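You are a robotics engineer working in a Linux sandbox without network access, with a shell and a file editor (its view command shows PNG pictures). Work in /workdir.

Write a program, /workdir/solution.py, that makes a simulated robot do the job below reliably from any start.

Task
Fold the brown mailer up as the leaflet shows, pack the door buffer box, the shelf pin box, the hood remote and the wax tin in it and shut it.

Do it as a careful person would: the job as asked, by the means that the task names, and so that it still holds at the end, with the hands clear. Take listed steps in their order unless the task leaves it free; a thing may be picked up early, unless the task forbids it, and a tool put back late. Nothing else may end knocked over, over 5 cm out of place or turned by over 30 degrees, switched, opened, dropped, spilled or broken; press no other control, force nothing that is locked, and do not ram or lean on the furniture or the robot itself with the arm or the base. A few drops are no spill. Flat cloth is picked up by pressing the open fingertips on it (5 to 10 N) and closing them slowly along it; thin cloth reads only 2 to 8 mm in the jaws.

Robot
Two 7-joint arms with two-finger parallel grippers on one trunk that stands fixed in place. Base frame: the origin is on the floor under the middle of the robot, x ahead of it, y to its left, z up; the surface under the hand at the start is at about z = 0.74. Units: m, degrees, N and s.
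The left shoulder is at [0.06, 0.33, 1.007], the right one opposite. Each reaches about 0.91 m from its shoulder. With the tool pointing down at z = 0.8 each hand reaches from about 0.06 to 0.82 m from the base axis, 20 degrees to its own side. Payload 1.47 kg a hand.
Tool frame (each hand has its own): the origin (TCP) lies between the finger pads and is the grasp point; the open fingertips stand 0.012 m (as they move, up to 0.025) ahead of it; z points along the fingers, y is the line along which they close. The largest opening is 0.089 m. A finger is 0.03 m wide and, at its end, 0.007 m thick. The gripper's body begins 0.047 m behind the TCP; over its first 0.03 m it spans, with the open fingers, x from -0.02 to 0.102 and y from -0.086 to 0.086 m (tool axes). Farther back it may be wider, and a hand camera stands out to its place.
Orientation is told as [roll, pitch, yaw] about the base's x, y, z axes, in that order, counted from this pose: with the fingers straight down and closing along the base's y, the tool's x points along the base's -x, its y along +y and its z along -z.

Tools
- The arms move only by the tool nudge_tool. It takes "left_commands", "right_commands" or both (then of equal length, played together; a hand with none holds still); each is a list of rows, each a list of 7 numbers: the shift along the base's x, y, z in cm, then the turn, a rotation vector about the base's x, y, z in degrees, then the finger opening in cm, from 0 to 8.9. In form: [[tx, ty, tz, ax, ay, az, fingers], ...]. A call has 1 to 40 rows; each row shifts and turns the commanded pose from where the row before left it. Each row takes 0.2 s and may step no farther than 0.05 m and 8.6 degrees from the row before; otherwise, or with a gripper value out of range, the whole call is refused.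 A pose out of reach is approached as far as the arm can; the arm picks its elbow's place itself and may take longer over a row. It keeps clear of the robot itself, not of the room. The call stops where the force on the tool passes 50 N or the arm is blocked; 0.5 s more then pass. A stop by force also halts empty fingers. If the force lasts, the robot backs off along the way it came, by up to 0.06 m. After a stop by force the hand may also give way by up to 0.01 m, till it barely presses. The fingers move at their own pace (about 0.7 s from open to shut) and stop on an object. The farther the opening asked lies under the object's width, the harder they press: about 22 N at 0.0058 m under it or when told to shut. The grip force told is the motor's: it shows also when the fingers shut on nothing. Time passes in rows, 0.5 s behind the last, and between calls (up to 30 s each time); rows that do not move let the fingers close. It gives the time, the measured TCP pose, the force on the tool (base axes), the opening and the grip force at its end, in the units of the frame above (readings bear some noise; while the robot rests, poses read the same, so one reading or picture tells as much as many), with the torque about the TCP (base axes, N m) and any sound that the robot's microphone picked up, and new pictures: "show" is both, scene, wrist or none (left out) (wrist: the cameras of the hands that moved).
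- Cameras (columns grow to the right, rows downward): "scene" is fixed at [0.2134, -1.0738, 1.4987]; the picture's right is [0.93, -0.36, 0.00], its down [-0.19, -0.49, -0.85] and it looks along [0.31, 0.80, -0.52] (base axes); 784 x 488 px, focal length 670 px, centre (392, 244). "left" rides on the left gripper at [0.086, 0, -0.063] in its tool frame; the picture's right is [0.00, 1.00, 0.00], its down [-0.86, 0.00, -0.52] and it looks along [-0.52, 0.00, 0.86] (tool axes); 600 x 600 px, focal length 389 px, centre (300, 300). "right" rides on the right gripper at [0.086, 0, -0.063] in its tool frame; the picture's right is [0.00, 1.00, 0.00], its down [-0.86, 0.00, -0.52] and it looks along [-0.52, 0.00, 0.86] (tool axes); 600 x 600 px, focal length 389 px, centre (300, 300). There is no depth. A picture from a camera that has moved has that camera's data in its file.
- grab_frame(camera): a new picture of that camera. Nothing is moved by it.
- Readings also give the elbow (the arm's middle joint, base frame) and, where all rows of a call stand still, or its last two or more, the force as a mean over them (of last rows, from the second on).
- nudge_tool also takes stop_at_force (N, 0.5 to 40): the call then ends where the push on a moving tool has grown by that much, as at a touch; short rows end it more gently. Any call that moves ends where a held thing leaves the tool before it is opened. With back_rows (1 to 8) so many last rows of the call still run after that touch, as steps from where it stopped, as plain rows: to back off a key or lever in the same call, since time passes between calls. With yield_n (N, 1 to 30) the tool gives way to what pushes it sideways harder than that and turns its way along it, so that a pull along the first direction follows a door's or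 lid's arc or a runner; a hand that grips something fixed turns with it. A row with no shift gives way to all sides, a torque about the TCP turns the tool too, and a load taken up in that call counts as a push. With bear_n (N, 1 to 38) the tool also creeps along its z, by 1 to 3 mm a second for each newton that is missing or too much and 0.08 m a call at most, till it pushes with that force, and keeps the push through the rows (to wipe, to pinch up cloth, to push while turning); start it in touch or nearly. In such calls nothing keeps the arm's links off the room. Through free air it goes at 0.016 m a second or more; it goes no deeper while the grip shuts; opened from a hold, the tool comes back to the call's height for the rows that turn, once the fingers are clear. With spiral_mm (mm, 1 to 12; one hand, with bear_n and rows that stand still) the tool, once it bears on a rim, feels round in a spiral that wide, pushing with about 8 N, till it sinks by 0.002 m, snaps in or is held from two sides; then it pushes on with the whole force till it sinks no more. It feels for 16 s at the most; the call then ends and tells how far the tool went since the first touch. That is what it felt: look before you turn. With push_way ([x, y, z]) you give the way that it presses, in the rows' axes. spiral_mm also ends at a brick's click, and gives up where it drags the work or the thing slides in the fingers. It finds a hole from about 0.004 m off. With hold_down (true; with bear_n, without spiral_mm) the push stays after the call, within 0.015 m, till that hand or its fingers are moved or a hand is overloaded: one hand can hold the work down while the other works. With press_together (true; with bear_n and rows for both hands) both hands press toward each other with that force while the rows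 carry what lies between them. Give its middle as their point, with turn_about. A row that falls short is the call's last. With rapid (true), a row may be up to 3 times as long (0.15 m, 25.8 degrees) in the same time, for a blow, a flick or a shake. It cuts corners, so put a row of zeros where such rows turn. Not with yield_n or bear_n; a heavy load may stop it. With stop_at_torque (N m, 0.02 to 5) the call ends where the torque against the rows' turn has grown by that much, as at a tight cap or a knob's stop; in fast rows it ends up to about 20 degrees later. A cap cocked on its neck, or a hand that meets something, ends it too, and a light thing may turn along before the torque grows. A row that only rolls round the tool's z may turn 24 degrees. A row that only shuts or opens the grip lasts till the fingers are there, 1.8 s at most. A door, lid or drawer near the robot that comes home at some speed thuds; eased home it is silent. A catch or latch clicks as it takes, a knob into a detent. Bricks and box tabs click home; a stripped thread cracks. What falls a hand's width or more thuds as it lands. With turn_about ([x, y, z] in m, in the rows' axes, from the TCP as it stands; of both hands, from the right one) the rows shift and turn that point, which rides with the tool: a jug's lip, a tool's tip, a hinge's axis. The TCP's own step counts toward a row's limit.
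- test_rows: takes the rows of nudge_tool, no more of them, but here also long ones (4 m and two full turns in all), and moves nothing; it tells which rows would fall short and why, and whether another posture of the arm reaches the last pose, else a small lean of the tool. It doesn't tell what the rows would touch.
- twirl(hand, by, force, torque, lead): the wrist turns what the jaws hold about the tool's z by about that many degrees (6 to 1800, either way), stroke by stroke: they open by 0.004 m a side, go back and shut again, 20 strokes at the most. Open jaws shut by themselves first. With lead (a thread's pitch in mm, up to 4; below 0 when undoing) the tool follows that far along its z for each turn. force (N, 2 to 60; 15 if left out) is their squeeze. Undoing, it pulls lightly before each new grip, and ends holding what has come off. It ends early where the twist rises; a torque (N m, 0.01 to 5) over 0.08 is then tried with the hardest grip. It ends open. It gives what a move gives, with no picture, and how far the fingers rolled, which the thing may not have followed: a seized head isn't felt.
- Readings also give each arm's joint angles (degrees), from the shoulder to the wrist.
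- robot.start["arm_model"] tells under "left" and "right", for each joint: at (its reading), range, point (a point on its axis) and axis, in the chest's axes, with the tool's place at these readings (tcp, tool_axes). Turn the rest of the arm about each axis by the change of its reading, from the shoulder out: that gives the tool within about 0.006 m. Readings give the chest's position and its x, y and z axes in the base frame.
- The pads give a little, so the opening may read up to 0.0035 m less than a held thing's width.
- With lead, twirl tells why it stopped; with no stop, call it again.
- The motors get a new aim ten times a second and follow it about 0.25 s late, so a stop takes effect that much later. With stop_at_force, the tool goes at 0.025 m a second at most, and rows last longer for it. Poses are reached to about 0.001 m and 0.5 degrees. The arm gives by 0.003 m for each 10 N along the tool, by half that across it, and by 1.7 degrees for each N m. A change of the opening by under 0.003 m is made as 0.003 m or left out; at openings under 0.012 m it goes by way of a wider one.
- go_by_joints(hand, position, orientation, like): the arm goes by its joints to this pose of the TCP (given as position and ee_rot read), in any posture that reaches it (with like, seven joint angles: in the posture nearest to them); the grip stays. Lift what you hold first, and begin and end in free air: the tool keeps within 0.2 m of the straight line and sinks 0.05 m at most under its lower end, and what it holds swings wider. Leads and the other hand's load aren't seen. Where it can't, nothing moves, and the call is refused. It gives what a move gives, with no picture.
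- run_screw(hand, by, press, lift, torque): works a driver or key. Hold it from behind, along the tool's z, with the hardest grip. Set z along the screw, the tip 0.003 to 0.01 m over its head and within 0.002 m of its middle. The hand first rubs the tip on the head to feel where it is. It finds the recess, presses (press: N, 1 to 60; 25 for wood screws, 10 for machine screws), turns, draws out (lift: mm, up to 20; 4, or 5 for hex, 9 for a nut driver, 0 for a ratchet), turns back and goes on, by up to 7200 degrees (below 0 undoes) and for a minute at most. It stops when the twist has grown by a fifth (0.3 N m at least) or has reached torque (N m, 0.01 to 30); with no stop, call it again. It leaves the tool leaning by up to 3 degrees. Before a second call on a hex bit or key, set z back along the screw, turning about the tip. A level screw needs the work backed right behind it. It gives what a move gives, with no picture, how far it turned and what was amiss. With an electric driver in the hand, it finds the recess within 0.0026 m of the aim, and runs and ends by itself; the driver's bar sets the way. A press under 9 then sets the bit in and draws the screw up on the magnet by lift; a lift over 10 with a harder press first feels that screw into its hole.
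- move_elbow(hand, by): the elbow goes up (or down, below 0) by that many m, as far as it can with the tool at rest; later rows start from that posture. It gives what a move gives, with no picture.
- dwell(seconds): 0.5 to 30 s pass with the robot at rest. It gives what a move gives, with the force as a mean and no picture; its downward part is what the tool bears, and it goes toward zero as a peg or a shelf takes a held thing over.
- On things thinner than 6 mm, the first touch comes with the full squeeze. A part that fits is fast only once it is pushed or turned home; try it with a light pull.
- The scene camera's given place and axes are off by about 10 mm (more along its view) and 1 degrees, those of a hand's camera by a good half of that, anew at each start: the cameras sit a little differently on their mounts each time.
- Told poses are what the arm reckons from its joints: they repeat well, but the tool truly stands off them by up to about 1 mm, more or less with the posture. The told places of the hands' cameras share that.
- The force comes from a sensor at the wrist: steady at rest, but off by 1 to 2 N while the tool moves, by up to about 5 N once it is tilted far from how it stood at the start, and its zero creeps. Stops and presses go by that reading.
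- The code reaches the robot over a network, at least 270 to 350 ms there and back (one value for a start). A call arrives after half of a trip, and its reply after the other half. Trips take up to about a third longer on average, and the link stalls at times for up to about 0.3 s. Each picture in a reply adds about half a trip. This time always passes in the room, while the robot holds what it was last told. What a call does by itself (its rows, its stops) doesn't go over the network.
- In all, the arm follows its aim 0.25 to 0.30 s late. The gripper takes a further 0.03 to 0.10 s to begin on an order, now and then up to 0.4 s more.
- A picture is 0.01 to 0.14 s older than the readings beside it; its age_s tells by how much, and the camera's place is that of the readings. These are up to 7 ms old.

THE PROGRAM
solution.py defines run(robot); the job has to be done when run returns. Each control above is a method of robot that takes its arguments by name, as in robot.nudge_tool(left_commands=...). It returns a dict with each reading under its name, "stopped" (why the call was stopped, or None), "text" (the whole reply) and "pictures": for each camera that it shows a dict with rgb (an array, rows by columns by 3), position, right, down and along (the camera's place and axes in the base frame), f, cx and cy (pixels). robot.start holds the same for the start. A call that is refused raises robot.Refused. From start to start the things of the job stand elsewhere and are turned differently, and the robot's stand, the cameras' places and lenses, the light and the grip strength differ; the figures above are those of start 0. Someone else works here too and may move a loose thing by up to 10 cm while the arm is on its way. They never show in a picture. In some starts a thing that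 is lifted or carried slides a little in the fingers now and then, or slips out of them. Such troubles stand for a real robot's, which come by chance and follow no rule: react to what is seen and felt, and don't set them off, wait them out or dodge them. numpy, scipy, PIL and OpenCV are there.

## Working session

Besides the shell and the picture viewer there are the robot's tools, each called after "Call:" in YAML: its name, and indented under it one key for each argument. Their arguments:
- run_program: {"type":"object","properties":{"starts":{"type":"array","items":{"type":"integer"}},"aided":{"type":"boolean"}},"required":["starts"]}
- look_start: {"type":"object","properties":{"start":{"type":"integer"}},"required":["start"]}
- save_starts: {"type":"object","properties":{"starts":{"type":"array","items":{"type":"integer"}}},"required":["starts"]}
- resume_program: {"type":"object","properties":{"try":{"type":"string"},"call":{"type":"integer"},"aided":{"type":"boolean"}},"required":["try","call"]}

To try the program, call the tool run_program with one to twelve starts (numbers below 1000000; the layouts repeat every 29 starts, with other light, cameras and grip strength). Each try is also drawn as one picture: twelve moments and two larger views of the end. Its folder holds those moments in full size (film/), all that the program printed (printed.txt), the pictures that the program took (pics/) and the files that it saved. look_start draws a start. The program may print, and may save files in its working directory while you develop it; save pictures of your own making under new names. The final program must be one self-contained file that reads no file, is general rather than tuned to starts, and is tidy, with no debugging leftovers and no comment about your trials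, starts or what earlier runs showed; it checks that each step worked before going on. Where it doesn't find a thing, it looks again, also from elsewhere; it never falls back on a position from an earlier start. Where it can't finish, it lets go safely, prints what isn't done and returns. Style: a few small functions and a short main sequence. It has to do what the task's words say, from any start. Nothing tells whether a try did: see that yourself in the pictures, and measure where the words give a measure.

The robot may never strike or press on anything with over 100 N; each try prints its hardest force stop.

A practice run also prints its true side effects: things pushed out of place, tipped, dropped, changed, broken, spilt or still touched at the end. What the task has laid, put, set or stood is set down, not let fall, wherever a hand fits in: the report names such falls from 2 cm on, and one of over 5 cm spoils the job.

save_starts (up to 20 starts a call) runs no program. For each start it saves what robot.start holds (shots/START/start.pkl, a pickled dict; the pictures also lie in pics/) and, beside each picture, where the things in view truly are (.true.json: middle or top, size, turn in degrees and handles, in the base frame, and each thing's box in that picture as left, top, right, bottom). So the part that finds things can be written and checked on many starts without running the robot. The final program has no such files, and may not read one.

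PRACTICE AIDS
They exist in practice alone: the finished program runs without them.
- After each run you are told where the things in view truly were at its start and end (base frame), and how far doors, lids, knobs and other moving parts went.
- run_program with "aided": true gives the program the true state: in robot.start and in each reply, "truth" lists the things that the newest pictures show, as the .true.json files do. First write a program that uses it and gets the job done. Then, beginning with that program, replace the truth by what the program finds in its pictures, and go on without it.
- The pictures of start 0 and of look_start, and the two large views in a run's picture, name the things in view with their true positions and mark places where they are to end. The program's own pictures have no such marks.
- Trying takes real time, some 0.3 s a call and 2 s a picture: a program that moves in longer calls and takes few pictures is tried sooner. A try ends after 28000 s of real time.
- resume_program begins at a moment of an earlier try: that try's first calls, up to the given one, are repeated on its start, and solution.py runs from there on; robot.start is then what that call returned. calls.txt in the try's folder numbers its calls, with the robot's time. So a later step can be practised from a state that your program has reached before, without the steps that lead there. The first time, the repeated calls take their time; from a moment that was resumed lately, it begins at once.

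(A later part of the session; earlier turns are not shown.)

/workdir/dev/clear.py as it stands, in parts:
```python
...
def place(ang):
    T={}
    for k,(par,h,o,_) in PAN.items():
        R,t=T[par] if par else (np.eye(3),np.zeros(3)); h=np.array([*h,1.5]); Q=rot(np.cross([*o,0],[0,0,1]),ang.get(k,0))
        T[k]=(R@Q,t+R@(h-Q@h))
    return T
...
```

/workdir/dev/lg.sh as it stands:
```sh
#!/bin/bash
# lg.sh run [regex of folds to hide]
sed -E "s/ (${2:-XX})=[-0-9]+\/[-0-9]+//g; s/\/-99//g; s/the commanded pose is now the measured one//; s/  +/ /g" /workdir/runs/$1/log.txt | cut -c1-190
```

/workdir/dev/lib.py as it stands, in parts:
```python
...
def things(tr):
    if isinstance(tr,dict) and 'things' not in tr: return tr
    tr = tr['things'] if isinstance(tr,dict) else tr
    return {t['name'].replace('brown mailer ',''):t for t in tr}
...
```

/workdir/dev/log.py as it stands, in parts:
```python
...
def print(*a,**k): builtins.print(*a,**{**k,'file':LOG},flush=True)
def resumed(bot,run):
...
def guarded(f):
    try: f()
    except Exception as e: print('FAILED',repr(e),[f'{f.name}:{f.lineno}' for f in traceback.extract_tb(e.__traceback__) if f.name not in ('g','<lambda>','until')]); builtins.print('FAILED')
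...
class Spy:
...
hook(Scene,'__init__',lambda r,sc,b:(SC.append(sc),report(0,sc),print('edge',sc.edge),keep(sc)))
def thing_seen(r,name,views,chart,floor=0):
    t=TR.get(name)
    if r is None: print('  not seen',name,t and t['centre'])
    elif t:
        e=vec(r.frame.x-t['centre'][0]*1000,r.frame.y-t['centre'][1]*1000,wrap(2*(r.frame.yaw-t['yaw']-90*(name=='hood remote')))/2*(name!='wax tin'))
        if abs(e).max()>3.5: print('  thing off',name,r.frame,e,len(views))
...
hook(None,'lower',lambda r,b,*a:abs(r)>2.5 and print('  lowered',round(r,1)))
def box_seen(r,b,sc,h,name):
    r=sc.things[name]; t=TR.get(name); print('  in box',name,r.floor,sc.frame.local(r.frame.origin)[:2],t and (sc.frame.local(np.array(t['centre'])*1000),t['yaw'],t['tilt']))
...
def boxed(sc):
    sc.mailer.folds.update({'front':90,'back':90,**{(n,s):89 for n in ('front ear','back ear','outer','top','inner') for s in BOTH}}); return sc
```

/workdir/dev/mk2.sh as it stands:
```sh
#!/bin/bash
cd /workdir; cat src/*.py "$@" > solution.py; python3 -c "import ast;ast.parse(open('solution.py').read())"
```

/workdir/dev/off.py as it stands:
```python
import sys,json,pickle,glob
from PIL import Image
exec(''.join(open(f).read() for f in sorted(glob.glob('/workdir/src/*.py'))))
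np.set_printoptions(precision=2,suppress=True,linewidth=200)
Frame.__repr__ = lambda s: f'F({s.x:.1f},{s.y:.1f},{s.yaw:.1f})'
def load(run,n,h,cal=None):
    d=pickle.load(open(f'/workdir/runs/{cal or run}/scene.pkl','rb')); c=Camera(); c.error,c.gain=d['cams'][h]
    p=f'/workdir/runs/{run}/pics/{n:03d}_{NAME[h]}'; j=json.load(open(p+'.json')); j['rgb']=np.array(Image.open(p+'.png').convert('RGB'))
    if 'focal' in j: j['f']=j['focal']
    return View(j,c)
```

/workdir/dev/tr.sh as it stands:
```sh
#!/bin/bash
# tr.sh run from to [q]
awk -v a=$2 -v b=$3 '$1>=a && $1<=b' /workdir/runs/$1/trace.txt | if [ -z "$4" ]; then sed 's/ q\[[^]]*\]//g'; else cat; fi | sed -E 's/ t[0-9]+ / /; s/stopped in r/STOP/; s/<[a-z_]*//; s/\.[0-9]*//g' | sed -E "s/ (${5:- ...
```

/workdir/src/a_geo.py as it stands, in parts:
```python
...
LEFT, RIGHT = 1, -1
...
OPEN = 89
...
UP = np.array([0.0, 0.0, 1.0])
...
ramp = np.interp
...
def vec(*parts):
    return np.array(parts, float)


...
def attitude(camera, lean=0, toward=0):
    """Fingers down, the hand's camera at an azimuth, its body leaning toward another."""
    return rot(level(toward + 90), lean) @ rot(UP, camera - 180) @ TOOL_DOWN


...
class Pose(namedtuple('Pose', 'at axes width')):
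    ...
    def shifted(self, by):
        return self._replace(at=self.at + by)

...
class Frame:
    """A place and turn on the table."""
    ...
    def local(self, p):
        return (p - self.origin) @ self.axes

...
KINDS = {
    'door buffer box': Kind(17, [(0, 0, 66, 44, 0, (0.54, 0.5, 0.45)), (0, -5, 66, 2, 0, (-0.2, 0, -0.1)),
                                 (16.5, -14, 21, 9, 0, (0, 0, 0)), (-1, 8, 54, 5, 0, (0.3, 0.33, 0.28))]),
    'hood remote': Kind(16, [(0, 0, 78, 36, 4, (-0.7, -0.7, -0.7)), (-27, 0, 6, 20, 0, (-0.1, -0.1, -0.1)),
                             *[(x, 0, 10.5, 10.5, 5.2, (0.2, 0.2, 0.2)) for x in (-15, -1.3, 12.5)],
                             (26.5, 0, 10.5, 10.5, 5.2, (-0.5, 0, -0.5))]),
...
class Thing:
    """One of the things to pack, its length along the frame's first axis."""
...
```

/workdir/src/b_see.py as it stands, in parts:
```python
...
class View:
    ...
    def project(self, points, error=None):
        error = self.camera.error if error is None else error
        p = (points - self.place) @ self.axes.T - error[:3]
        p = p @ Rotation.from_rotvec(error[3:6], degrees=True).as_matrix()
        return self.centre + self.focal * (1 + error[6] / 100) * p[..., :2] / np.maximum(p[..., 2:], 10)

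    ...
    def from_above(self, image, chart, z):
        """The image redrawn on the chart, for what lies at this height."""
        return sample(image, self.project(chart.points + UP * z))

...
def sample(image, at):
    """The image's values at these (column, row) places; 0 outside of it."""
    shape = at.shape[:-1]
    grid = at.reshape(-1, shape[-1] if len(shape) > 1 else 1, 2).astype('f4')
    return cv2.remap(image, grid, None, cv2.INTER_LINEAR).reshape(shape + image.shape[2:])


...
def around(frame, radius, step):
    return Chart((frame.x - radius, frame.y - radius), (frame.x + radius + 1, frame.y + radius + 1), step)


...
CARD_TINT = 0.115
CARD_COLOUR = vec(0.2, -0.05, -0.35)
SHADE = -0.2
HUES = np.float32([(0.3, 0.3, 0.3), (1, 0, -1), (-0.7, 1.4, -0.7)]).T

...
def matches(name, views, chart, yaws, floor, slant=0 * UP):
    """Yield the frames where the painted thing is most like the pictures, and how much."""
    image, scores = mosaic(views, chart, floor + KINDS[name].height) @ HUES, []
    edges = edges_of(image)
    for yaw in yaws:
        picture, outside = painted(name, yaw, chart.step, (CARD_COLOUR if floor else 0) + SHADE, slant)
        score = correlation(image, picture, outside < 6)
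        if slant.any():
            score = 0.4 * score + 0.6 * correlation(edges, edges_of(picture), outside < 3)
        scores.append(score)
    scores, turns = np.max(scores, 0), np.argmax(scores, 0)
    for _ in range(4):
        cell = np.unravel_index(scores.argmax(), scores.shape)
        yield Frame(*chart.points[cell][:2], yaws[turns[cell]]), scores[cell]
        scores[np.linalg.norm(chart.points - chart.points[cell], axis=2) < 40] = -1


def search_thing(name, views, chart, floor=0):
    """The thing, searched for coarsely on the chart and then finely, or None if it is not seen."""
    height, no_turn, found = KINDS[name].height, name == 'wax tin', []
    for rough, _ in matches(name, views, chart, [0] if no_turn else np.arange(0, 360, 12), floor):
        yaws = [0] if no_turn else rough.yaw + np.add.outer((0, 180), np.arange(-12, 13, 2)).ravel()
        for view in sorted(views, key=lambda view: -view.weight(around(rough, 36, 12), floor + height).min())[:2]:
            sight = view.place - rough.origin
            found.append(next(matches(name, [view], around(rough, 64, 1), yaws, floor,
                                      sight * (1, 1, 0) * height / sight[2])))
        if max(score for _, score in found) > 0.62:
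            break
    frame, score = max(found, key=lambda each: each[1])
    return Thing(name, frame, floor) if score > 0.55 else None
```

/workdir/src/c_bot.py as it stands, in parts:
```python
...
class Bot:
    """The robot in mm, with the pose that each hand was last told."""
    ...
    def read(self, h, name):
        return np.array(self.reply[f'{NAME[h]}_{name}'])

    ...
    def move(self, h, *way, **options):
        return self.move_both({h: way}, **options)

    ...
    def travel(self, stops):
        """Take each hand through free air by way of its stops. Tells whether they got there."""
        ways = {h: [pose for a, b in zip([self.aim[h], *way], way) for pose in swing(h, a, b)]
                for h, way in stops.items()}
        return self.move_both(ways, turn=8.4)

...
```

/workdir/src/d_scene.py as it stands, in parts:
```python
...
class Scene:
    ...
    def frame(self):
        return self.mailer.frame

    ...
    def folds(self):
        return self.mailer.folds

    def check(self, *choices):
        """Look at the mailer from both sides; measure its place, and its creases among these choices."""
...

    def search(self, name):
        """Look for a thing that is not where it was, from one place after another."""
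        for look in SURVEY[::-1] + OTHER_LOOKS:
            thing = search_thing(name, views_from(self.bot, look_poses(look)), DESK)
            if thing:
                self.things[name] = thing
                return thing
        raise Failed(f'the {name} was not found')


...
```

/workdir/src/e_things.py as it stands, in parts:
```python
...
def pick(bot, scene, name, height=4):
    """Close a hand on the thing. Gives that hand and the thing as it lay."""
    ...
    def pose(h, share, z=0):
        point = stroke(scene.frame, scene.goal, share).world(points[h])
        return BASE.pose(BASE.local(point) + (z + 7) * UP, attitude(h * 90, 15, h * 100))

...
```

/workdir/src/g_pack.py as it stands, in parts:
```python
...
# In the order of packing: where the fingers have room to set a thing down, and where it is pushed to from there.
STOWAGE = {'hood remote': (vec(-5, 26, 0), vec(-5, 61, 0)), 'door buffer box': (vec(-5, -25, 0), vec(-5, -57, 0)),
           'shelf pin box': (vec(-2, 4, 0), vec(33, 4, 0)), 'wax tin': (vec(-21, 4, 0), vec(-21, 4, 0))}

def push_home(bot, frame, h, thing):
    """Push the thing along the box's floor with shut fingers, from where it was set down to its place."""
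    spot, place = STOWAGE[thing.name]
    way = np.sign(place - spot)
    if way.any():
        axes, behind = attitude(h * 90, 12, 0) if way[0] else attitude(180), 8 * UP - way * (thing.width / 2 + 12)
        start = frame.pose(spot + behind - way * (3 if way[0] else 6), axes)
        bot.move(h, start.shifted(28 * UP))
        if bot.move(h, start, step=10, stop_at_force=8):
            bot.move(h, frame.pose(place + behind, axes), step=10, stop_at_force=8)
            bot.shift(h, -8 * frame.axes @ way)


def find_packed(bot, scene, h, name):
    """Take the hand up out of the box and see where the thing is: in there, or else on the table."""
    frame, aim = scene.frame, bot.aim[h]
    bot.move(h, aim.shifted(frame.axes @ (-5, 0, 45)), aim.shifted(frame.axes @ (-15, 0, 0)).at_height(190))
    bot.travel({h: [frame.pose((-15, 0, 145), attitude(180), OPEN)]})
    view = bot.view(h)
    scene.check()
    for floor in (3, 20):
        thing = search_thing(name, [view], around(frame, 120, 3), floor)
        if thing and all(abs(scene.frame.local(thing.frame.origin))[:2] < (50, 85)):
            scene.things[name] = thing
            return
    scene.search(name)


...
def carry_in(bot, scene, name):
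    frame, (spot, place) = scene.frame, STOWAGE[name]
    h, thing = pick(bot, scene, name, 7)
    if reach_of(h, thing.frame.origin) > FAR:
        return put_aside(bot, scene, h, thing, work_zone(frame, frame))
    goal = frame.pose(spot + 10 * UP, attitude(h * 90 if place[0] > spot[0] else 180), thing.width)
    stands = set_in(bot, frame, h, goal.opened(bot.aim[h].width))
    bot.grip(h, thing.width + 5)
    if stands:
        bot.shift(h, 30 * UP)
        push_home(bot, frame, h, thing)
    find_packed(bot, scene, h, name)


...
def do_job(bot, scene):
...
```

```bash
cd /workdir && dev/tr.sh 058_start29 7 29 q 'f|b|[a-z]+[LR]'; ls runs/058_start29/pics | grep png | tr '\n' ' '; cat > /tmp/t.py <<'E'
exec(open('/workdir/dev/off.py').read())
T=pickle.load(open('/workdir/runs/058_start29/truths.pkl','rb')); print({k:v[0] for k,v in T.items()})
E
python3 /tmp/t.py
```

```text
7 travel |R [171 -250 156] F[0 0 0] w89 q[0 26 1 91 -1 62 -15] T[-0 -0] 0
9 travel |R [169 -249 87] F[0 0 0] w89 q[0 31 1 96 -1 53 -15] T[-0 -0] 0
11 travel |R [169 -249 39] F[-0 -0 1] w60 q[0 35 1 97 -1 48 -15] T[-0 -0] 0
12 pick |R [169 -249 10] F[-0 -0 1] w60 q[0 38 1 98 -1 44 -14] T[-0 -0] 0
13 grip |R [169 -249 7] F[0 -0 1] w36 q[0 37 1 98 -1 44 -14] T[-0 -0] 0
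14 set_in |R [169 -248 38] F[-0 -0 0] w36 q[0 34 1 98 -1 48 -14] T[-0 -0] 0
15 travel |R [-10 -280 38] F[-0 -0 0] w36 q[-32 7 30 141 -6 33 -175] T[-0 -0] 0
16 set_in |R [-5 25 85] F[-0 0 1] w36 q[-18 31 58 113 -32 54 -121] T[-0 -0] 0
17 lower STOP |R [-6 26 15] F[0 0 1] w36 q[-12 38 50 114 -40 46 -116] T[-0 -0] 0
18 grip |R [-5 25 15] F[-0 0 1] w41 q[-12 38 50 114 -40 46 -116] T[-0 -0] 0
19 carry_in |R [-5 24 45] F[-0 -0 1] w41 q[-15 34 53 114 -36 49 -119] T[-0 -0] 0
20 push_home |R [-4 -9 35] F[0 -0 1] w0 q[-20 32 53 119 -36 46 -121] T[-0 -0] 0
21 push_home |R [-4 -10 7] F[0 0 1] w0 q[-17 35 50 119 -40 44 -119] T[-0 -0] 0
22 push_home |R [-4 30 7] F[0 -0 0] w0 q[-10 39 48 114 -41 46 -116] T[-0 -0] 0
23 push_home |R [-5 22 7] F[0 -0 0] w0 q[-11 38 48 115 -40 46 -116] T[-0 -0] 0
24 find_packed |R [-20 21 165] F[0 -0 0] w0 q[-25 20 66 112 -21 62 -127] T[-0 -0] -0
25 travel |R [-14 -0 145] F[-0 -0 1] w89 q[-27 21 64 116 -23 56 -128] T[-0 -0] -0
27 travel |L [-0 253 237] F[-0 -0 -0] w89 q[16 -1 1 114 0 67 107] |R [26 -255 231] F[0 0 1] w89 q[-92 -42 75 116 41 80 43] T[-0 -0] 0
28 travel |L [-0 253 237] F[0 -0 -0] w89 q[16 -1 1 114 0 67 107] |R [26 -255 237] F[0 -0 0] w89 q[-94 -46 74 115 44 83 57] T[-0 -0] 0
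29 jump |R [25 -255 237] F[0 -0 1] w89 q[3 -5 -2 118 0 66 92] T[-0 -0] 0
265_right.png 266_scene.png 267_left.png 268_right.png 270_left.png 271_right.png 273_right.png 275_right.png 292_right.png 296_left.png 298_right.png 300_left.png 301_right.png 303_left.png 304_right.png 307_left.png 308_right.png 310_left.png 311_right.png 316_left.png 317_right.png 319_left.png 320_right.png {1: 'scene', 2: 'left', 3: 'right', 5: 'left', 6: 'right', 8: 'right', 10: 'right', 26: 'right', 30: 'left', 31: 'right', 33: 'left', 34: 'right', 36: 'left', 37: 'right', 39: 'left', 40: 'right', 42: 'left', 43: 'right', 47: 'left', 48: 'right', 50: 'left', 51: 'right'}
```

```bash
cd /workdir && cat > /tmp/t.py <<'E'
exec(open('/workdir/dev/off.py').read())
v=load('058_start29',292,RIGHT,'056_start29'); F=Frame(495,-64,-2.7); name='hood remote'
ch=around(F,120,3)
for rough,s in matches(name,[v],ch,np.arange(0,360,12),3):
    sight=v.place-rough.origin
    print(rough,s,next(matches(name,[v],around(rough,64,1),rough.yaw+np.add.outer((0,180),np.arange(-12,13,2)).ravel(),3,sight*(1,1,0)*16/sight[2])))
ch=around(F,120,.4); im=(np.exp(v.from_above(v.colours,ch,19))*70).clip(0,255).astype('u1')[:600,:600]
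Image.fromarray(np.hstack([np.array(Image.open('/workdir/runs/058_start29/pics/292_right.png').convert('RGB')),im])).save('/tmp/m.png')
p=v.project(np.array([[491,-1+15,759],[491,-1-30,743],[491,-1,759]])); print(sample(v.colours,p))
E
python3 /tmp/t.py
```

```text
F(492.0,-1.0,0.0) 0.40367678 (F(491.0,3.0,-4.0), np.float32(0.33009738))
F(606.0,-184.0,180.0) 0.26820448 (F(606.0,-193.0,168.0), np.float32(0.24270982))
F(375.0,44.0,84.0) 0.2611746 (F(416.0,-11.0,270.0), np.float32(0.2880985))
F(417.0,-16.0,264.0) 0.23522128 (F(472.0,17.0,448.0), np.float32(0.28581133))
[[-0.84 -0.98 -1.14]
 [-0.19 -0.43 -0.76]
 [-0.11 -0.18 -0.27]]
```

View /tmp/m.png

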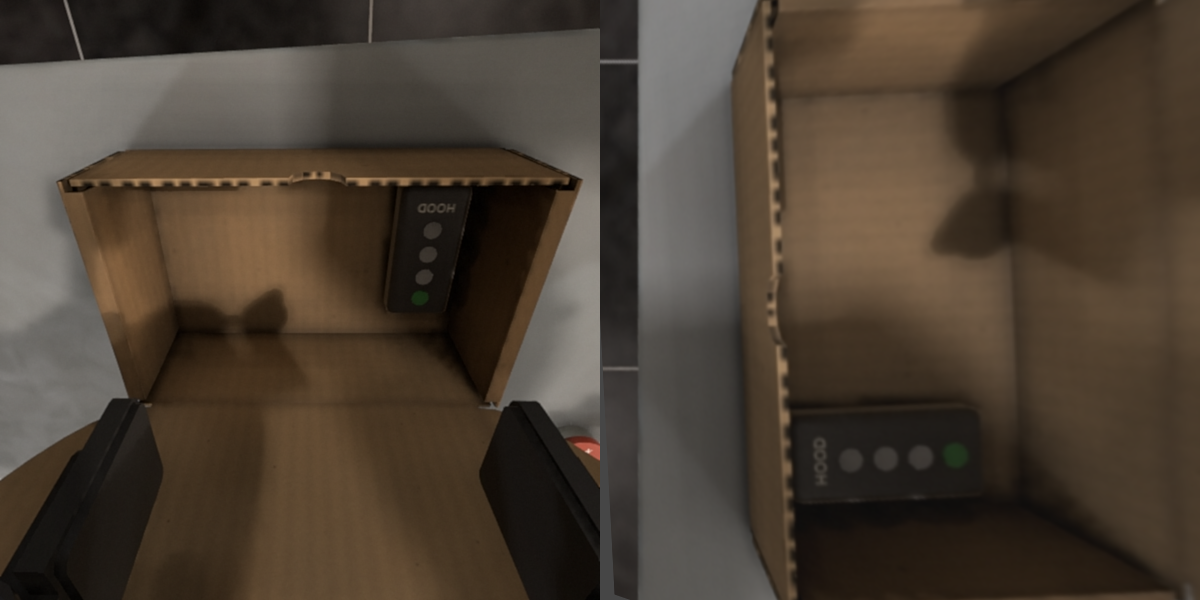

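```bash
cd /workdir && python3 - <<'E'
p='/workdir/src/g_pack.py'; s=open(p).read()
s=s.replace('''    bot.travel({h: [frame.pose((-15, 0, 145), attitude(180), OPEN)]})
''','''    bot.travel({h: [frame.pose((-38, h * 6, 150), attitude(-h * 90), OPEN)]})
''')
s=s.replace("h, thing = pick(bot, scene, name, 7)","height = 3 if spot[1] != place[1] else 6\n    h, thing = pick(bot, scene, name, height)").replace("spot + 10 * UP, attitude","spot + (height + 3) * UP, attitude")
open(p,'w').write(s)
p='/workdir/src/b_see.py'; s=open(p).read()
s=s.replace("if score > 0.55 else None","if score > (0.3 if floor else 0.55) else None")
open(p,'w').write(s)
E
cat > dev/x.py <<'E'
def run(robot):
    bot=Bot(Spy(robot))
    def f():
        scene=boxed(resumed(bot,'056_start29')); scene.check()
        do_job(bot,scene); builtins.print('DONE')
    guarded(f)
E
dev/mk2.sh dev/log.py dev/x.py
```

```text
(no output)
```

Call:
resume_program:
  try: "056_start29"
  call: 223
  aided: true

```text
start 29: the program ran to its end; ended at 1150 s after 245 calls; force stops 0; side effects: none; picture: runs/059_start29/film.png
truly, at the start (base frame, m): brown mailer middle [0.529, -0.102, 0.741], turned -99.0 degrees; door buffer box middle [0.627, -0.422, 0.748], turned -73.0 degrees; brown mailer inside top [0.533, -0.103, 0.743], turned -99.0 degrees; shelf pin box middle [0.659, 0.282, 0.749], turned 52.0 degrees; hood remote middle [0.654, -0.322, 0.748], turned 106.0 degrees; wax tin middle [0.744, 0.078, 0.749], turned 146.0 degrees; brown mailer right wall top middle [0.502, -0.265, 0.741], turned to 0.0 degrees (shut 90.0, open 0.0); brown mailer right outer wall middle [0.507, -0.231, 0.741], turned to -0.0 degrees (shut 90.0, open 0.0); brown mailer right inner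 wall middle [0.496, -0.299, 0.741], turned to 0.0 degrees (shut 90.0, open 0.0); brown mailer right front ear middle [0.421, -0.207, 0.741], turned to -0.0 degrees (shut 90.0, open 0.0); brown mailer right back ear middle [0.597, -0.237, 0.741], turned to 0.0 degrees (shut 90.0, open 0.0); brown mailer front wall middle [0.44, -0.088, 0.741], turned to 0.0 degrees (shut 90.0, open 0.0); brown mailer back wall middle [0.618, -0.117, 0.741], turned to -0.0 degrees (shut 90.0, open 0.0); brown mailer right lid wing middle [0.688, -0.241, 0.741], turned to 0.0 degrees (shut 90.0, open 0.0); brown mailer left front ear middle [0.461, 0.032, 0.741], turned to -0.0 degrees (shut 90.0, open 0.0); brown mailer lid middle [0.706, -0.132, 0.741], turned to -0.0 degrees (shut 90.0, open 0.0)
truly, at the end (base frame, m): brown mailer middle [0.554, -0.069, 0.741], turned -90.0 degrees; door buffer box middle [0.545, -0.128, 0.751], turned 179.0 degrees; brown mailer inside top [0.558, -0.069, 0.743], turned -90.0 degrees; shelf pin box middle [0.564, -0.062, 0.752], turned 89.0 degrees; hood remote middle [0.546, -0.006, 0.751], turned -89.0 degrees; wax tin middle [0.544, 0.212, 0.749], turned -28.0 degrees; brown mailer tuck flap middle [0.615, -0.069, 0.947], turned to -0.8 degrees (shut 90.0, open 0.0); brown mailer lid middle [0.614, -0.069, 0.862], turned to 0.6 degrees (shut 90.0, open 0.0); brown mailer right lid wing middle [0.614, -0.179, 0.863], turned to 1.3 degrees (shut 90.0, open 0.0); brown mailer left lid wing middle [0.614, 0.041, 0.863], turned to -0.1 degrees (shut 90.0, open 0.0); brown mailer right wall top middle [0.554, -0.164, 0.804], turned to 92.7 degrees (shut 90.0, open 0.0); brown mailer left wall top middle [0.554, 0.026, 0.805], turned to 88.8 degrees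 (shut 90.0, open 0.0); brown mailer right inner wall middle [0.554, -0.16, 0.773], turned to 86.7 degrees (shut 90.0, open 0.0); brown mailer right outer wall middle [0.554, -0.168, 0.773], turned to 89.6 degrees (shut 90.0, open 0.0); brown mailer right back ear middle [0.587, -0.164, 0.772], turned to 89.5 degrees (shut 90.0, open 0.0); brown mailer right front ear middle [0.521, -0.164, 0.772], turned to 89.5 degrees (shut 90.0, open 0.0)
truly, parts that move: brown mailer right wall top turns from 90 (shut) to 0 (open) degrees: 0 at the start, 0 to 92.8 on the way, 92.7 at the end; brown mailer right outer wall turns from 90 (shut) to 0 (open) degrees: -0 at the start, -0 to 89.6 on the way, 89.6 at the end; brown mailer right inner wall turns from 90 (shut) to 0 (open) degrees: 0 at the start, 0 to 86.7 on the way, 86.7 at the end; brown mailer right front ear turns from 90 (shut) to 0 (open) degrees: -0 at the start, -0 to 89.5 on the way, 89.5 at the end; brown mailer right back ear turns from 90 (shut) to 0 (open) degrees: 0 at the start, 0 to 89.5 on the way, 89.5 at the end; brown mailer front wall turns from 90 (shut) to 0 (open) degrees: 0 at the start, 0 to 89.3 on the way, 89.3 at the end; brown mailer back wall turns from 90 (shut) to 0 (open) degrees: -0 at the start, -0 to 89.3 on the way, 89.2 at the end; brown mailer right lid wing turns from 90 (shut) to 0 (open) degrees: 0 at the start, 0 to 1.3 on the way, 1.3 at the end
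FAILED
```

```bash
cd /workdir; dev/lg.sh 059_start29 '[fb]e[LR]|[oi][LR]|to[LR]'
```

```text
#3 F(495.0,-64.0,-2.6) 0.00 err[0. 0. 0.] b=89/89
#6 F(495.0,-63.6,-2.8) 0.96 err[ 0. 0.4 -0.2] f=88 b=91/89
== 6 carry_in hood remote t=574
#30 F(495.5,-64.1,-2.5) 0.94 err[ 0.5 0.9 -0.2] f=88/89 b=91/89
 in box hood remote 3 [-9.2 61.2] (array([-7.2, 60.9, 11. ]), -92.0, 0)
== 30 carry_in door buffer box t=633
#54 F(495.5,-63.8,-2.5) 0.96 err[ 0.5 0.2 -0.2] f=89/89 b=90/89
 in box door buffer box 3 [ -8.4 -59.7] (array([ -7.9, -59.6, 11. ]), 177.0, 0)
== 54 carry_in shelf pin box t=694
#77 F(525.5,-68.2,1.6) 0.96 err[ 0.5 0.8 -0.5] f=89/89 b=90/89
 in box shelf pin box 3 [6.2 7.2] (array([ 7.7, 6. , 12. ]), 89.0, 0)
== 77 put_right shelf pin box t=750
#97 F(554.2,-68.4,-0.1) 0.96 err[ 0.2 0.6 -0.1] f=89/89 b=90
 in box shelf pin box 3 [8.3 6.3] (array([ 9.8, 6.5, 12. ]), 89.0, 0)
== 97 carry_in wax tin t=814
== 97 pull_out 1 t=814
 >119 left hand out of reach, approached as far as the arm can: row 10 (row 10: the arm would meet the other arm; short by 0.012 m and 0.0 degrees)
 SHORT 119 left [-11.1 12. -2. ] [0.1 0.2 0.4] [-0.1 -0.3 -0.8] [ -4. 51. 61. 90. -47. 68. -113.]
 >124 left hand out of reach, approached as far as the arm can: row 11 (row 11: the arm would meet the other arm; short by 0.013 m and 4.0 degrees)
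 SHORT 124 left [ 2.3 34.6 3.4] [ 0.2 0.3 -11.7] [-0.1 -0.6 -0.3] [ -4. 36. 54. 93. -31. 67. -45.]
#129 F(554.4,-68.5,-0.1) 0.95 err[ 0.4 0.5 -0.1] f=89 b=90/89
 not seen wax tin [0.545, 0.212, 0.749]
 not seen wax tin [0.545, 0.212, 0.749]
 in box wax tin 0 [-10.1 280.4] (array([-10.1, 280.4, 9. ]), -120.0, 0)
== 132 carry_in wax tin t=894
 >142 left hand out of reach, approached as far as the arm can: row 10 (row 10: the arm would meet the other arm; short by 0.012 m and 0.0 degrees)
 SHORT 142 left [-11.4 11.1 -0.6] [0.1 0. 0.3] [-0.2 -0.5 -0.8] [ 6. 40. 44. 92. -31. 60. -122.]
 >147 left hand out of reach, approached as far as the arm can: row 11 (row 11: the arm would meet the other arm; short by 0.011 m and 4.0 degrees)
 SHORT 147 left [ 0.9 34.5 3.3] [ 0.2 0.1 -11.5] [ 0. -0.2 -0.4] [ 6. 30. 39. 94. -21. 64. -50.]
#151 F(554.4,-68.5,0.0) 0.95 err[0.4 0.5 0. ] f=89 b=90/89
 not seen wax tin [0.546, 0.212, 0.749]
 not seen wax tin [0.546, 0.212, 0.749]
 in box wax tin 0 [ -9.4 279.5] (array([ -8.4, 280.5, 9. ]), -30.0, 0)
== 155 carry_in wax tin t=945
 >165 left hand out of reach, approached as far as the arm can: row 10 (row 10: the arm would meet the other arm; short by 0.012 m and 0.0 degrees)
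 SHORT 165 left [-10.7 11.7 -0.6] [ 0.1 -0.3 -0. ] [-0.1 -0.6 -1. ] [ 10. 38. 38. 92. -27. 59. -124.]
 >170 left hand out of reach, approached as far as the arm can: row 10 (row 10: the arm would meet the other arm; short by 0.01 m and 3.0 degrees)
 SHORT 170 left [ 1.8 34.6 3.9] [ 0.1 0.3 -11.8] [-0.2 -0.4 -0.7] [ 14. 27. 29. 94. -14. 63. -54.]
#174 F(554.4,-68.3,-0.0) 0.96 err[ 0.4 0.7 -0. ] f=89 b=90/89
 not seen wax tin [0.545, 0.211, 0.749]
 not seen wax tin [0.545, 0.211, 0.749]
 in box wax tin 0 [-10.4 279.3] (array([ -9.4, 279.3, 9. ]), 61.0, 0)
== 177 carry_in wax tin t=994
 >187 left hand out of reach, approached as far as the arm can: row 10 (row 10: the arm would meet the other arm; short by 0.01 m and 0.0 degrees)
 SHORT 187 left [-12.4 10.1 -0.2] [-0.2 0. 0. ] [ 0. -0.2 -0.8] [ 2. 43. 49. 92. -35. 62. -119.]
 >192 left hand out of reach, approached as far as the arm can: row 10 (row 10: the arm would meet the other arm; short by 0.01 m and 3.0 degrees)
 SHORT 192 left [ 1.3 35.1 2.6] [ 0. 0.1 -11.6] [ 0.2 -0.4 -0.4] [ 2. 32. 44. 94. -24. 64. -48.]
#197 F(554.3,-68.6,-0.1) 0.97 err[ 0.3 0.4 -0.1] f=89 b=90/89
 not seen wax tin [0.545, 0.212, 0.749]
 not seen wax tin [0.545, 0.212, 0.749]
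 in box wax tin 0 [-11. 280.5] (array([-10. , 280.5, 9. ]), 151.0, 0)
== 200 carry_in wax tin t=1048
 >210 left hand out of reach, approached as far as the arm can: row 10 (row 10: the arm would meet the other arm; short by 0.012 m and 0.0 degrees)
 SHORT 210 left [-12.5 11. -0.5] [0. 0.1 0.2] [ 0.1 -0.5 -0.7] [ 6. 40. 43. 92. -31. 60. -122.]
 >215 left hand out of reach, approached as far as the arm can: row 10 (row 10: the arm would meet the other arm; short by 0.011 m and 4.0 degrees)
 SHORT 215 left [ 2.9 36. 3.9] [ 0.3 -0. -11.8] [-0.1 -0.2 -0.7] [ 6. 30. 39. 94. -21. 64. -51.]
#219 F(554.2,-68.3,0.0) 0.96 err[0.2 0.7 0. ] f=89 b=90/89
 not seen wax tin [0.544, 0.211, 0.749]
 not seen wax tin [0.544, 0.211, 0.749]
 in box wax tin 0 [-11.2 279.3] (array([-10.2, 279.3, 9. ]), -118.0, 0)
== 223 carry_in wax tin t=1098
 >233 left hand out of reach, approached as far as the arm can: row 10 (row 10: the arm would meet the other arm; short by 0.01 m and 0.0 degrees)
 SHORT 233 left [-11.8 10.8 -0.3] [ 0.1 0. -0. ] [ 0.1 -0.2 -0.6] [ 10. 38. 38. 92. -26. 59. -124.]
 >238 left hand out of reach, approached as far as the arm can: row 11 (row 11: the arm would meet the other arm; short by 0.012 m and 4.0 degrees)
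 SHORT 238 left [ 1.7 35. 3.3] [ -0.2 0.1 -11. ] [-0.2 0. -0.3] [ 9. 28. 35. 95. -18. 63. -52.]
#242 F(554.3,-68.4,-0.1) 0.96 err[ 0.3 0.6 -0.1] f=89 b=90/89
 not seen wax tin [0.544, 0.212, 0.749]
 not seen wax tin [0.544, 0.212, 0.749]
 in box wax tin 0 [-11.7 280.4] (array([-10.7, 280.4, 9. ]), -28.0, 0)
FAILED Failed('packing the wax tin did not work') ['guarded:1503', 'f:1600', 'do_job:1477', 'pack:1356']
```

```bash
cd /workdir && python3 - <<'E'
p='/workdir/src/g_pack.py'; s=open(p).read()
a=s.index('def push_home'); b=s.index('def find_packed')
s=s[:a]+'''def push_home(bot, frame, h, thing):
    """Push the thing along the box's floor with shut fingers, from where it was set down to its place."""
    def behind(at, gap):
        tip = at - way * (thing.width / 2 + 12 + gap) + 8 * UP
        return frame.pose(tip, attitude(h * 90, ramp(tip[0], [-37, -5], [12, -3])) if way[0] else attitude(180))

    spot, place = STOWAGE[thing.name]
    way = np.sign(place - spot)
    if way.any():
        start = behind(spot, 3 if way[0] else 6)
        bot.move(h, start.shifted(28 * UP))
        if bot.move(h, start, step=10, stop_at_force=8):
            bot.move(h, behind(place, 0), behind(place, 8), step=8, stop_at_force=8)


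'''+s[b:]
s=s.replace("vec(-5, -57, 0)","vec(-5, -55, 0)")
open(p,'w').write(s)
p='/workdir/src/d_scene.py'; s=open(p).read()
s=s.replace('''                self.things[name] = thing
                return thing
''','''                self.things[name] = thing
                self.check()
                return
''')
open(p,'w').write(s)
E
cat > /tmp/t.py <<'E'
exec(open('/workdir/dev/off.py').read())
T=pickle.load(open('/workdir/runs/059_start29/truths.pkl','rb'))
J={f:json.load(open(f))['position'] for f in sorted(glob.glob('/workdir/runs/059_start29/pics/*t.json'))}
ims=[]
for n,(cam,tr,pos) in T.items():
    if cam=='scene' or not (0.9<pos[2]<1.0 and abs(pos[1]+.064)<.1) or n>130: continue
    f=min(J,key=lambda f:np.linalg.norm(np.array(J[f])-pos)); k=int(f.split('/')[-1][:3]); h=LEFT if cam=='left' else RIGHT
    v=load('059_start29',k,h,'056_start29'); tr={t['name']:t for t in tr}; c=np.array(tr['brown mailer']['centre'])*1000; ims.append(np.array(Image.open(f[:-4]+'png').convert('RGB').resize((400,400))))
    for name in KINDS:
        o=[]
        for rough,s in matches(name,[v],around(Frame(*c[:2],0),120,3),np.arange(0,360,12),3):
            sight=v.place-rough.origin
            fr,sc=next(matches(name,[v],around(rough,64,1),rough.yaw+np.add.outer((0,180),np.arange(-12,13,4)).ravel(),3,sight*(1,1,0)*16/sight[2])); o.append((round(float(sc),2),fr))
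        print(n,name,sorted(o,key=lambda x:-x[0])[:2],tr.get(name,{}).get('centre'))
Image.fromarray(np.hstack(ims[:3])).save('/tmp/m.png')
E
python3 /tmp/t.py; dev/mk2.sh dev/log.py dev/x.py
```

```text
26 door buffer box [(0.41, F(474.0,-89.0,88.0)), (0.37, F(488.0,-8.0,356.0))] [0.627, -0.422, 0.748]
26 hood remote [(0.55, F(489.0,-2.0,-4.0)), (0.35, F(489.0,-3.0,356.0))] [0.491, -0.002, 0.751]
26 shelf pin box [(0.37, F(575.0,-203.0,360.0)), (0.34, F(538.0,57.0,180.0))] [0.659, 0.282, 0.749]
26 wax tin [(0.28, F(449.0,-168.0,-4.0)), (0.24, F(567.0,-104.0,48.0))] [0.678, 0.136, 0.749]
50 door buffer box [(0.76, F(484.0,-123.0,176.0)), (0.37, F(412.0,-91.0,268.0))] [0.485, -0.123, 0.751]
50 hood remote [(0.55, F(490.0,-3.0,-4.0)), (0.38, F(490.0,-4.0,360.0))] [0.491, -0.003, 0.751]
50 shelf pin box [(0.37, F(578.0,-203.0,0.0)), (0.35, F(534.0,57.0,180.0))] [0.659, 0.282, 0.749]
50 wax tin [(0.3, F(453.0,-178.0,-4.0)), (0.28, F(574.0,-1.0,12.0))] [0.678, 0.136, 0.749]
74 door buffer box [(0.77, F(517.0,-128.0,180.0)), (0.51, F(517.0,-127.0,180.0))] [0.518, -0.128, 0.751]
74 hood remote [(0.33, F(662.0,-63.0,68.0)), (0.32, F(536.0,-190.0,180.0))] [0.515, -0.007, 0.751]
74 shelf pin box [(0.75, F(531.0,-61.0,88.0)), (0.35, F(496.0,-190.0,0.0))] [0.533, -0.062, 0.752]
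74 wax tin [(0.23, F(601.0,-70.0,228.0)), (0.23, F(515.0,41.0,244.0))] [0.678, 0.136, 0.749]
93 door buffer box [(0.71, F(544.0,-129.0,180.0)), (0.47, F(544.0,-129.0,180.0))] [0.545, -0.128, 0.751]
93 hood remote [(0.44, F(544.0,-6.0,0.0)), (0.36, F(544.0,-7.0,360.0))] [0.546, -0.006, 0.751]
93 shelf pin box [(0.76, F(562.0,-62.0,88.0)), (0.37, F(542.0,55.0,180.0))] [0.564, -0.062, 0.752]
93 wax tin [(0.3, F(553.0,-186.0,244.0)), (0.27, F(627.0,-85.0,248.0))] [0.678, 0.136, 0.749]
125 door buffer box [(0.6, F(544.0,-128.0,180.0)), (0.37, F(564.0,-60.0,268.0))] [0.545, -0.128, 0.751]
125 hood remote [(0.29, F(557.0,-62.0,88.0)), (0.29, F(544.0,-4.0,4.0))] [0.546, -0.006, 0.751]
125 shelf pin box [(0.78, F(562.0,-61.0,88.0)), (0.32, F(696.0,-107.0,56.0))] [0.564, -0.062, 0.752]
125 wax tin [(0.24, F(627.0,-118.0,12.0)), (0.24, F(521.0,43.0,40.0))] [0.545, 0.212, 0.749]
```

View /tmp/m.png

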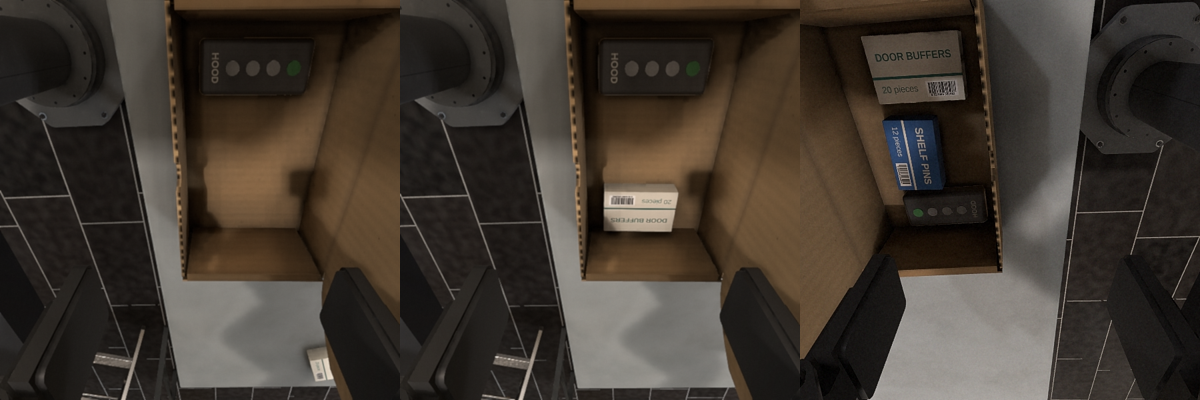

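```bash
cd /workdir && cat > /tmp/t.py <<'E'
exec(open('/workdir/dev/off.py').read())
T=pickle.load(open('/workdir/runs/059_start29/truths.pkl','rb'))
J={f:json.load(open(f))['position'] for f in sorted(glob.glob('/workdir/runs/059_start29/pics/*t.json'))}
V=[]
for n in (26,50,74,93,125):
    cam,tr,pos=T[n]; f=min(J,key=lambda f:np.linalg.norm(np.array(J[f])-pos)); k=int(f.split('/')[-1][:3]); h=LEFT if cam=='left' else RIGHT
    V.append((load('059_start29',k,h,'056_start29'),{t['name']:t for t in tr}))
for cc in ((0.2,-.05,-.35),(0,-.25,-.55),(-.2,-.45,-.75),(-.1,-.45,-.85)):
    CARD_COLOUR=vec(*cc); out=[]
    for name in ('hood remote','door buffer box','shelf pin box'):
        o=[]
        for v,tr in V:
            c=np.array(tr[name]['centre'])*1000
            if c[2]<750: continue
            rough=Frame(*c[:2],tr[name]['yaw']+90*(name=='hood remote')); sight=v.place-rough.origin
            o.append(next(matches(name,[v],around(rough,64,1),rough.yaw+np.add.outer((0,180),(-2,0,2)).ravel(),3,sight*(1,1,0)*16/sight[2]))[1])
        out.append(np.array(o))
    print(cc,*out)
E
python3 /tmp/t.py
```

```text
(0.2, -0.05, -0.35) [0.55 0.56 0.4  0.44 0.28] [0.77 0.78 0.72 0.61] [0.75 0.75 0.78]
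(0, -0.25, -0.55) [0.62 0.63 0.42 0.5  0.33] [0.79 0.78 0.74 0.62] [0.76 0.77 0.8 ]
(-0.2, -0.45, -0.75) [0.67 0.69 0.44 0.55 0.37] [0.8  0.78 0.74 0.62] [0.76 0.77 0.8 ]
(-0.1, -0.45, -0.85) [0.65 0.67 0.41 0.52 0.35] [0.78 0.77 0.73 0.6 ] [0.75 0.76 0.79]
```

```bash
cd /workdir && python3 - <<'E'
p='/workdir/src/b_see.py'; s=open(p).read()
s=s.replace('''CARD_COLOUR = vec(0.2, -0.05, -0.35)
SHADE = -0.2
''','''SHADED_TABLE = vec(-0.2, -0.2, -0.2)
SHADED_CARD = vec(-0.4, -0.65, -0.95)
''').replace("(CARD_COLOUR if floor else 0) + SHADE","SHADED_CARD if floor else SHADED_TABLE")
s=s.replace("def search_thing(name, views, chart, floor=0):","def search_thing(name, views, chart, floor=0, least=0.55):").replace("if score > (0.3 if floor else 0.55) else None","if score > least else None")
open(p,'w').write(s)
p='/workdir/src/g_pack.py'; s=open(p).read()
s=s.replace("def find_packed(bot, scene, h, name):","def find_packed(bot, scene, h, name, expected=True):")
s=s.replace('''        thing = search_thing(name, [view], around(frame, 120, 3), floor)
        if thing and all(abs(scene.frame.local(thing.frame.origin))[:2] < (50, 85)):
''','''        thing = search_thing(name, [view], around(scene.frame, 120, 3), floor, 0.35 if expected else 0.5)
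        if thing and scene.in_box(thing):
''').replace('''        push_home(bot, frame, h, thing)
    find_packed(bot, scene, h, name)


def put_right''','''        push_home(bot, frame, h, thing)
    find_packed(bot, scene, h, name, stands)


def put_right''')
open(p,'w').write(s)
p='/workdir/src/d_scene.py'; s=open(p).read()
s=s.replace('''                self.things[name] = thing
                self.check()
''','''                self.things[name] = Thing(name, thing.frame, 3 * self.in_box(thing))
                self.check()
''').replace('''    def search(self, name):''','''    def in_box(self, thing):
        u, v, _ = self.frame.local(thing.frame.origin)
        return abs(u) < 50 and abs(v) < 85 and self.folds['outer', LEFT] > 80

    def search(self, name):''')
open(p,'w').write(s)
p='/workdir/dev/log.py'; s=open(p).read()
s=s.replace("def thing_seen(r,name,views,chart,floor=0):","def thing_seen(r,name,views,chart,*a):").replace("def box_seen(r,b,sc,h,name):","def box_seen(r,b,sc,h,name,*a):")
open(p,'w').write(s)
E
dev/mk2.sh dev/log.py dev/x.py
```

```text
(no output)
```

Call:
resume_program:
  try: "056_start29"
  call: 223
  aided: true

```text
start 29: the program ran to its end; ended at 1040 s after 182 calls; force stops 0; side effects: none; picture: runs/060_start29/film.png
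truly, at the start (base frame, m): brown mailer middle [0.529, -0.102, 0.741], turned -99.0 degrees; door buffer box middle [0.627, -0.422, 0.748], turned -73.0 degrees; brown mailer inside top [0.533, -0.103, 0.743], turned -99.0 degrees; shelf pin box middle [0.659, 0.282, 0.749], turned 52.0 degrees; hood remote middle [0.654, -0.322, 0.748], turned 106.0 degrees; wax tin middle [0.744, 0.078, 0.749], turned 146.0 degrees; brown mailer right wall top middle [0.502, -0.265, 0.741], turned to 0.0 degrees (shut 90.0, open 0.0); brown mailer right outer wall middle [0.507, -0.231, 0.741], turned to -0.0 degrees (shut 90.0, open 0.0); brown mailer right inner wall middle [0.496, -0.299, 0.741], turned to 0.0 degrees (shut 90.0, open 0.0); brown mailer right front ear middle [0.421, -0.207, 0.741], turned to -0.0 degrees (shut 90.0, open 0.0); brown mailer right back ear middle [0.597, -0.237, 0.741], turned to 0.0 degrees (shut 90.0, open 0.0); brown mailer front wall middle [0.44, -0.088, 0.741], turned to 0.0 degrees (shut 90.0, open 0.0); brown mailer back wall middle [0.618, -0.117, 0.741], turned to -0.0 degrees (shut 90.0, open 0.0); brown mailer right lid wing middle [0.688, -0.241, 0.741], turned to 0.0 degrees (shut 90.0, open 0.0); brown mailer left front ear middle [0.461, 0.032, 0.741], turned to -0.0 degrees (shut 90.0, open 0.0); brown mailer lid middle [0.706, -0.132, 0.741], turned to -0.0 degrees (shut 90.0, open 0.0)
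truly, at the end (base frame, m): brown mailer right wall top middle [0.511, -0.154, 0.804], turned to 92.7 degrees (shut 90.0, open 0.0); brown mailer left wall top middle [0.506, 0.036, 0.805], turned to 88.9 degrees (shut 90.0, open 0.0); brown mailer right outer wall middle [0.511, -0.157, 0.773], turned to 89.6 degrees (shut 90.0, open 0.0); brown mailer left outer wall middle [0.506, 0.04, 0.773], turned to 89.6 degrees (shut 90.0, open 0.0); brown mailer right lid wing middle [0.511, -0.146, 0.779], turned to 90.4 degrees (shut 90.0, open 0.0); brown mailer left lid wing middle [0.507, 0.028, 0.779], turned to 89.1 degrees (shut 90.0, open 0.0); brown mailer right inner wall middle [0.511, -0.15, 0.773], turned to 86.6 degrees (shut 90.0, open 0.0); brown mailer left inner wall middle [0.506, 0.032, 0.774], turned to 90.5 degrees (shut 90.0, open 0.0); brown mailer lid middle [0.509, -0.059, 0.802], turned to 91.1 degrees (shut 90.0, open 0.0); brown mailer back wall middle [0.567, -0.057, 0.773], turned to 91.2 degrees (shut 90.0, open 0.0); brown mailer tuck flap middle [0.452, -0.061, 0.772], turned to 88.5 degrees (shut 90.0, open 0.0); brown mailer front wall middle [0.449, -0.061, 0.773], turned to 89.2 degrees (shut 90.0, open 0.0)
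truly, parts that move: brown mailer right wall top turns from 90 (shut) to 0 (open) degrees: 0 at the start, 0 to 92.8 on the way, 92.7 at the end; brown mailer right outer wall turns from 90 (shut) to 0 (open) degrees: -0 at the start, -0 to 90.4 on the way, 89.6 at the end; brown mailer right inner wall turns from 90 (shut) to 0 (open) degrees: 0 at the start, 0 to 86.7 on the way, 86.6 at the end; brown mailer right front ear turns from 90 (shut) to 0 (open) degrees: -0 at the start, -0 to 90 on the way, 89.5 at the end; brown mailer right back ear turns from 90 (shut) to 0 (open) degrees: 0 at the start, 0 to 89.8 on the way, 89.5 at the end; brown mailer front wall turns from 90 (shut) to 0 (open) degrees: 0 at the start, 0 to 89.5 on the way, 89.2 at the end; brown mailer back wall turns from 90 (shut) to 0 (open) degrees: -0 at the start, -0 to 91.2 on the way, 91.2 at the end; brown mailer right lid wing turns from 90 (shut) to 0 (open) degrees: 0 at the start, 0 to 168.2 on the way, 90.4 at the end
DONE
```

```bash
cd /workdir; dev/lg.sh 060_start29 '[fb]e[LR]|[oi][LR]|to[LR]'
```

```text
#3 F(495.0,-64.0,-2.6) 0.00 err[0. 0. 0.] b=89/89
#6 F(495.0,-63.5,-2.8) 0.95 err[ 0. 0.5 -0.2] f=88 b=91/89
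== 6 carry_in hood remote t=574
#29 F(495.3,-63.8,-2.6) 0.96 err[ 0.3 0.2 -0.3] f=89/89 b=90/89
 in box hood remote 3 [-7.9 61.7] (array([-6.1, 61.6, 11. ]), -92.0, 0)
== 29 carry_in door buffer box t=632
 >38 stopped in row 11 (right hand): the held thing left the tool; 
#45 F(500.2,-58.2,0.8) 0.96 err[ 0.2 0.8 -0.1] f=89/89 b=90/89
 not seen door buffer box [0.603, -0.352, 0.748]
 not seen door buffer box [0.603, -0.352, 0.748]
#52 F(500.2,-58.4,0.8) 0.97 err[ 0.2 0.6 -0.1] f=88 b=90/89
 in box door buffer box 0 [ 99.9 -295. ] (array([ 98.9, -295. , 8. ]), -29.0, 0)
== 52 carry_in door buffer box t=690
#75 F(500.4,-57.9,0.9) 0.96 err[ 0.4 1.1 -0.3] f=89 b=90/89
 in box door buffer box 3 [ -5.9 -57.9] (array([ -5.3, -57. , 11. ]), -179.0, 0)
== 75 carry_in shelf pin box t=745
#97 F(510.3,-58.9,1.7) 0.97 err[ 0.3 1.1 -0.1] f=88/89 b=90/89
 in box shelf pin box 3 [21.2 7.4] (array([22.9, 6.2, 12. ]), 91.0, 0)
== 97 carry_in wax tin t=796
 lowered 15.9
#116 F(510.3,-59.0,1.6) 0.96 err[ 0.3 1. -0.1] f=88 b=90/89
 in box wax tin 3 [-21.9 2.6] (array([-20.2, 2.6, 12. ]), -119.0, 0)
== 116 fold_wing -1 t=844
#132 F(508.3,-60.6,0.1) 0.97 err[ 0.3 0.4 -0.2] f=89/89 b=90/89 wiR=84/90
== 132 fold_wing 1 t=899
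#148 F(507.2,-59.5,1.2) 0.97 err[ 0.2 0.5 -0.3] f=89/89 b=90 wiL=82/86 wiR=82/90
== 148 crease_tuck t=950
#164 F(508.3,-59.0,1.2) 0.95 err[ 0.3 1. -0.3] f=89/89 b=91 t=55/49 wiL=78/86 wiR=82/90
== 164 shut_lid t=995
#182 F(507.9,-58.2,1.6) 0.96 err[-0.1 0.8 0.1] f=90/89 b=91/91 l=86/91 t=90/88 wiL=77/89 wiR=82/90
```

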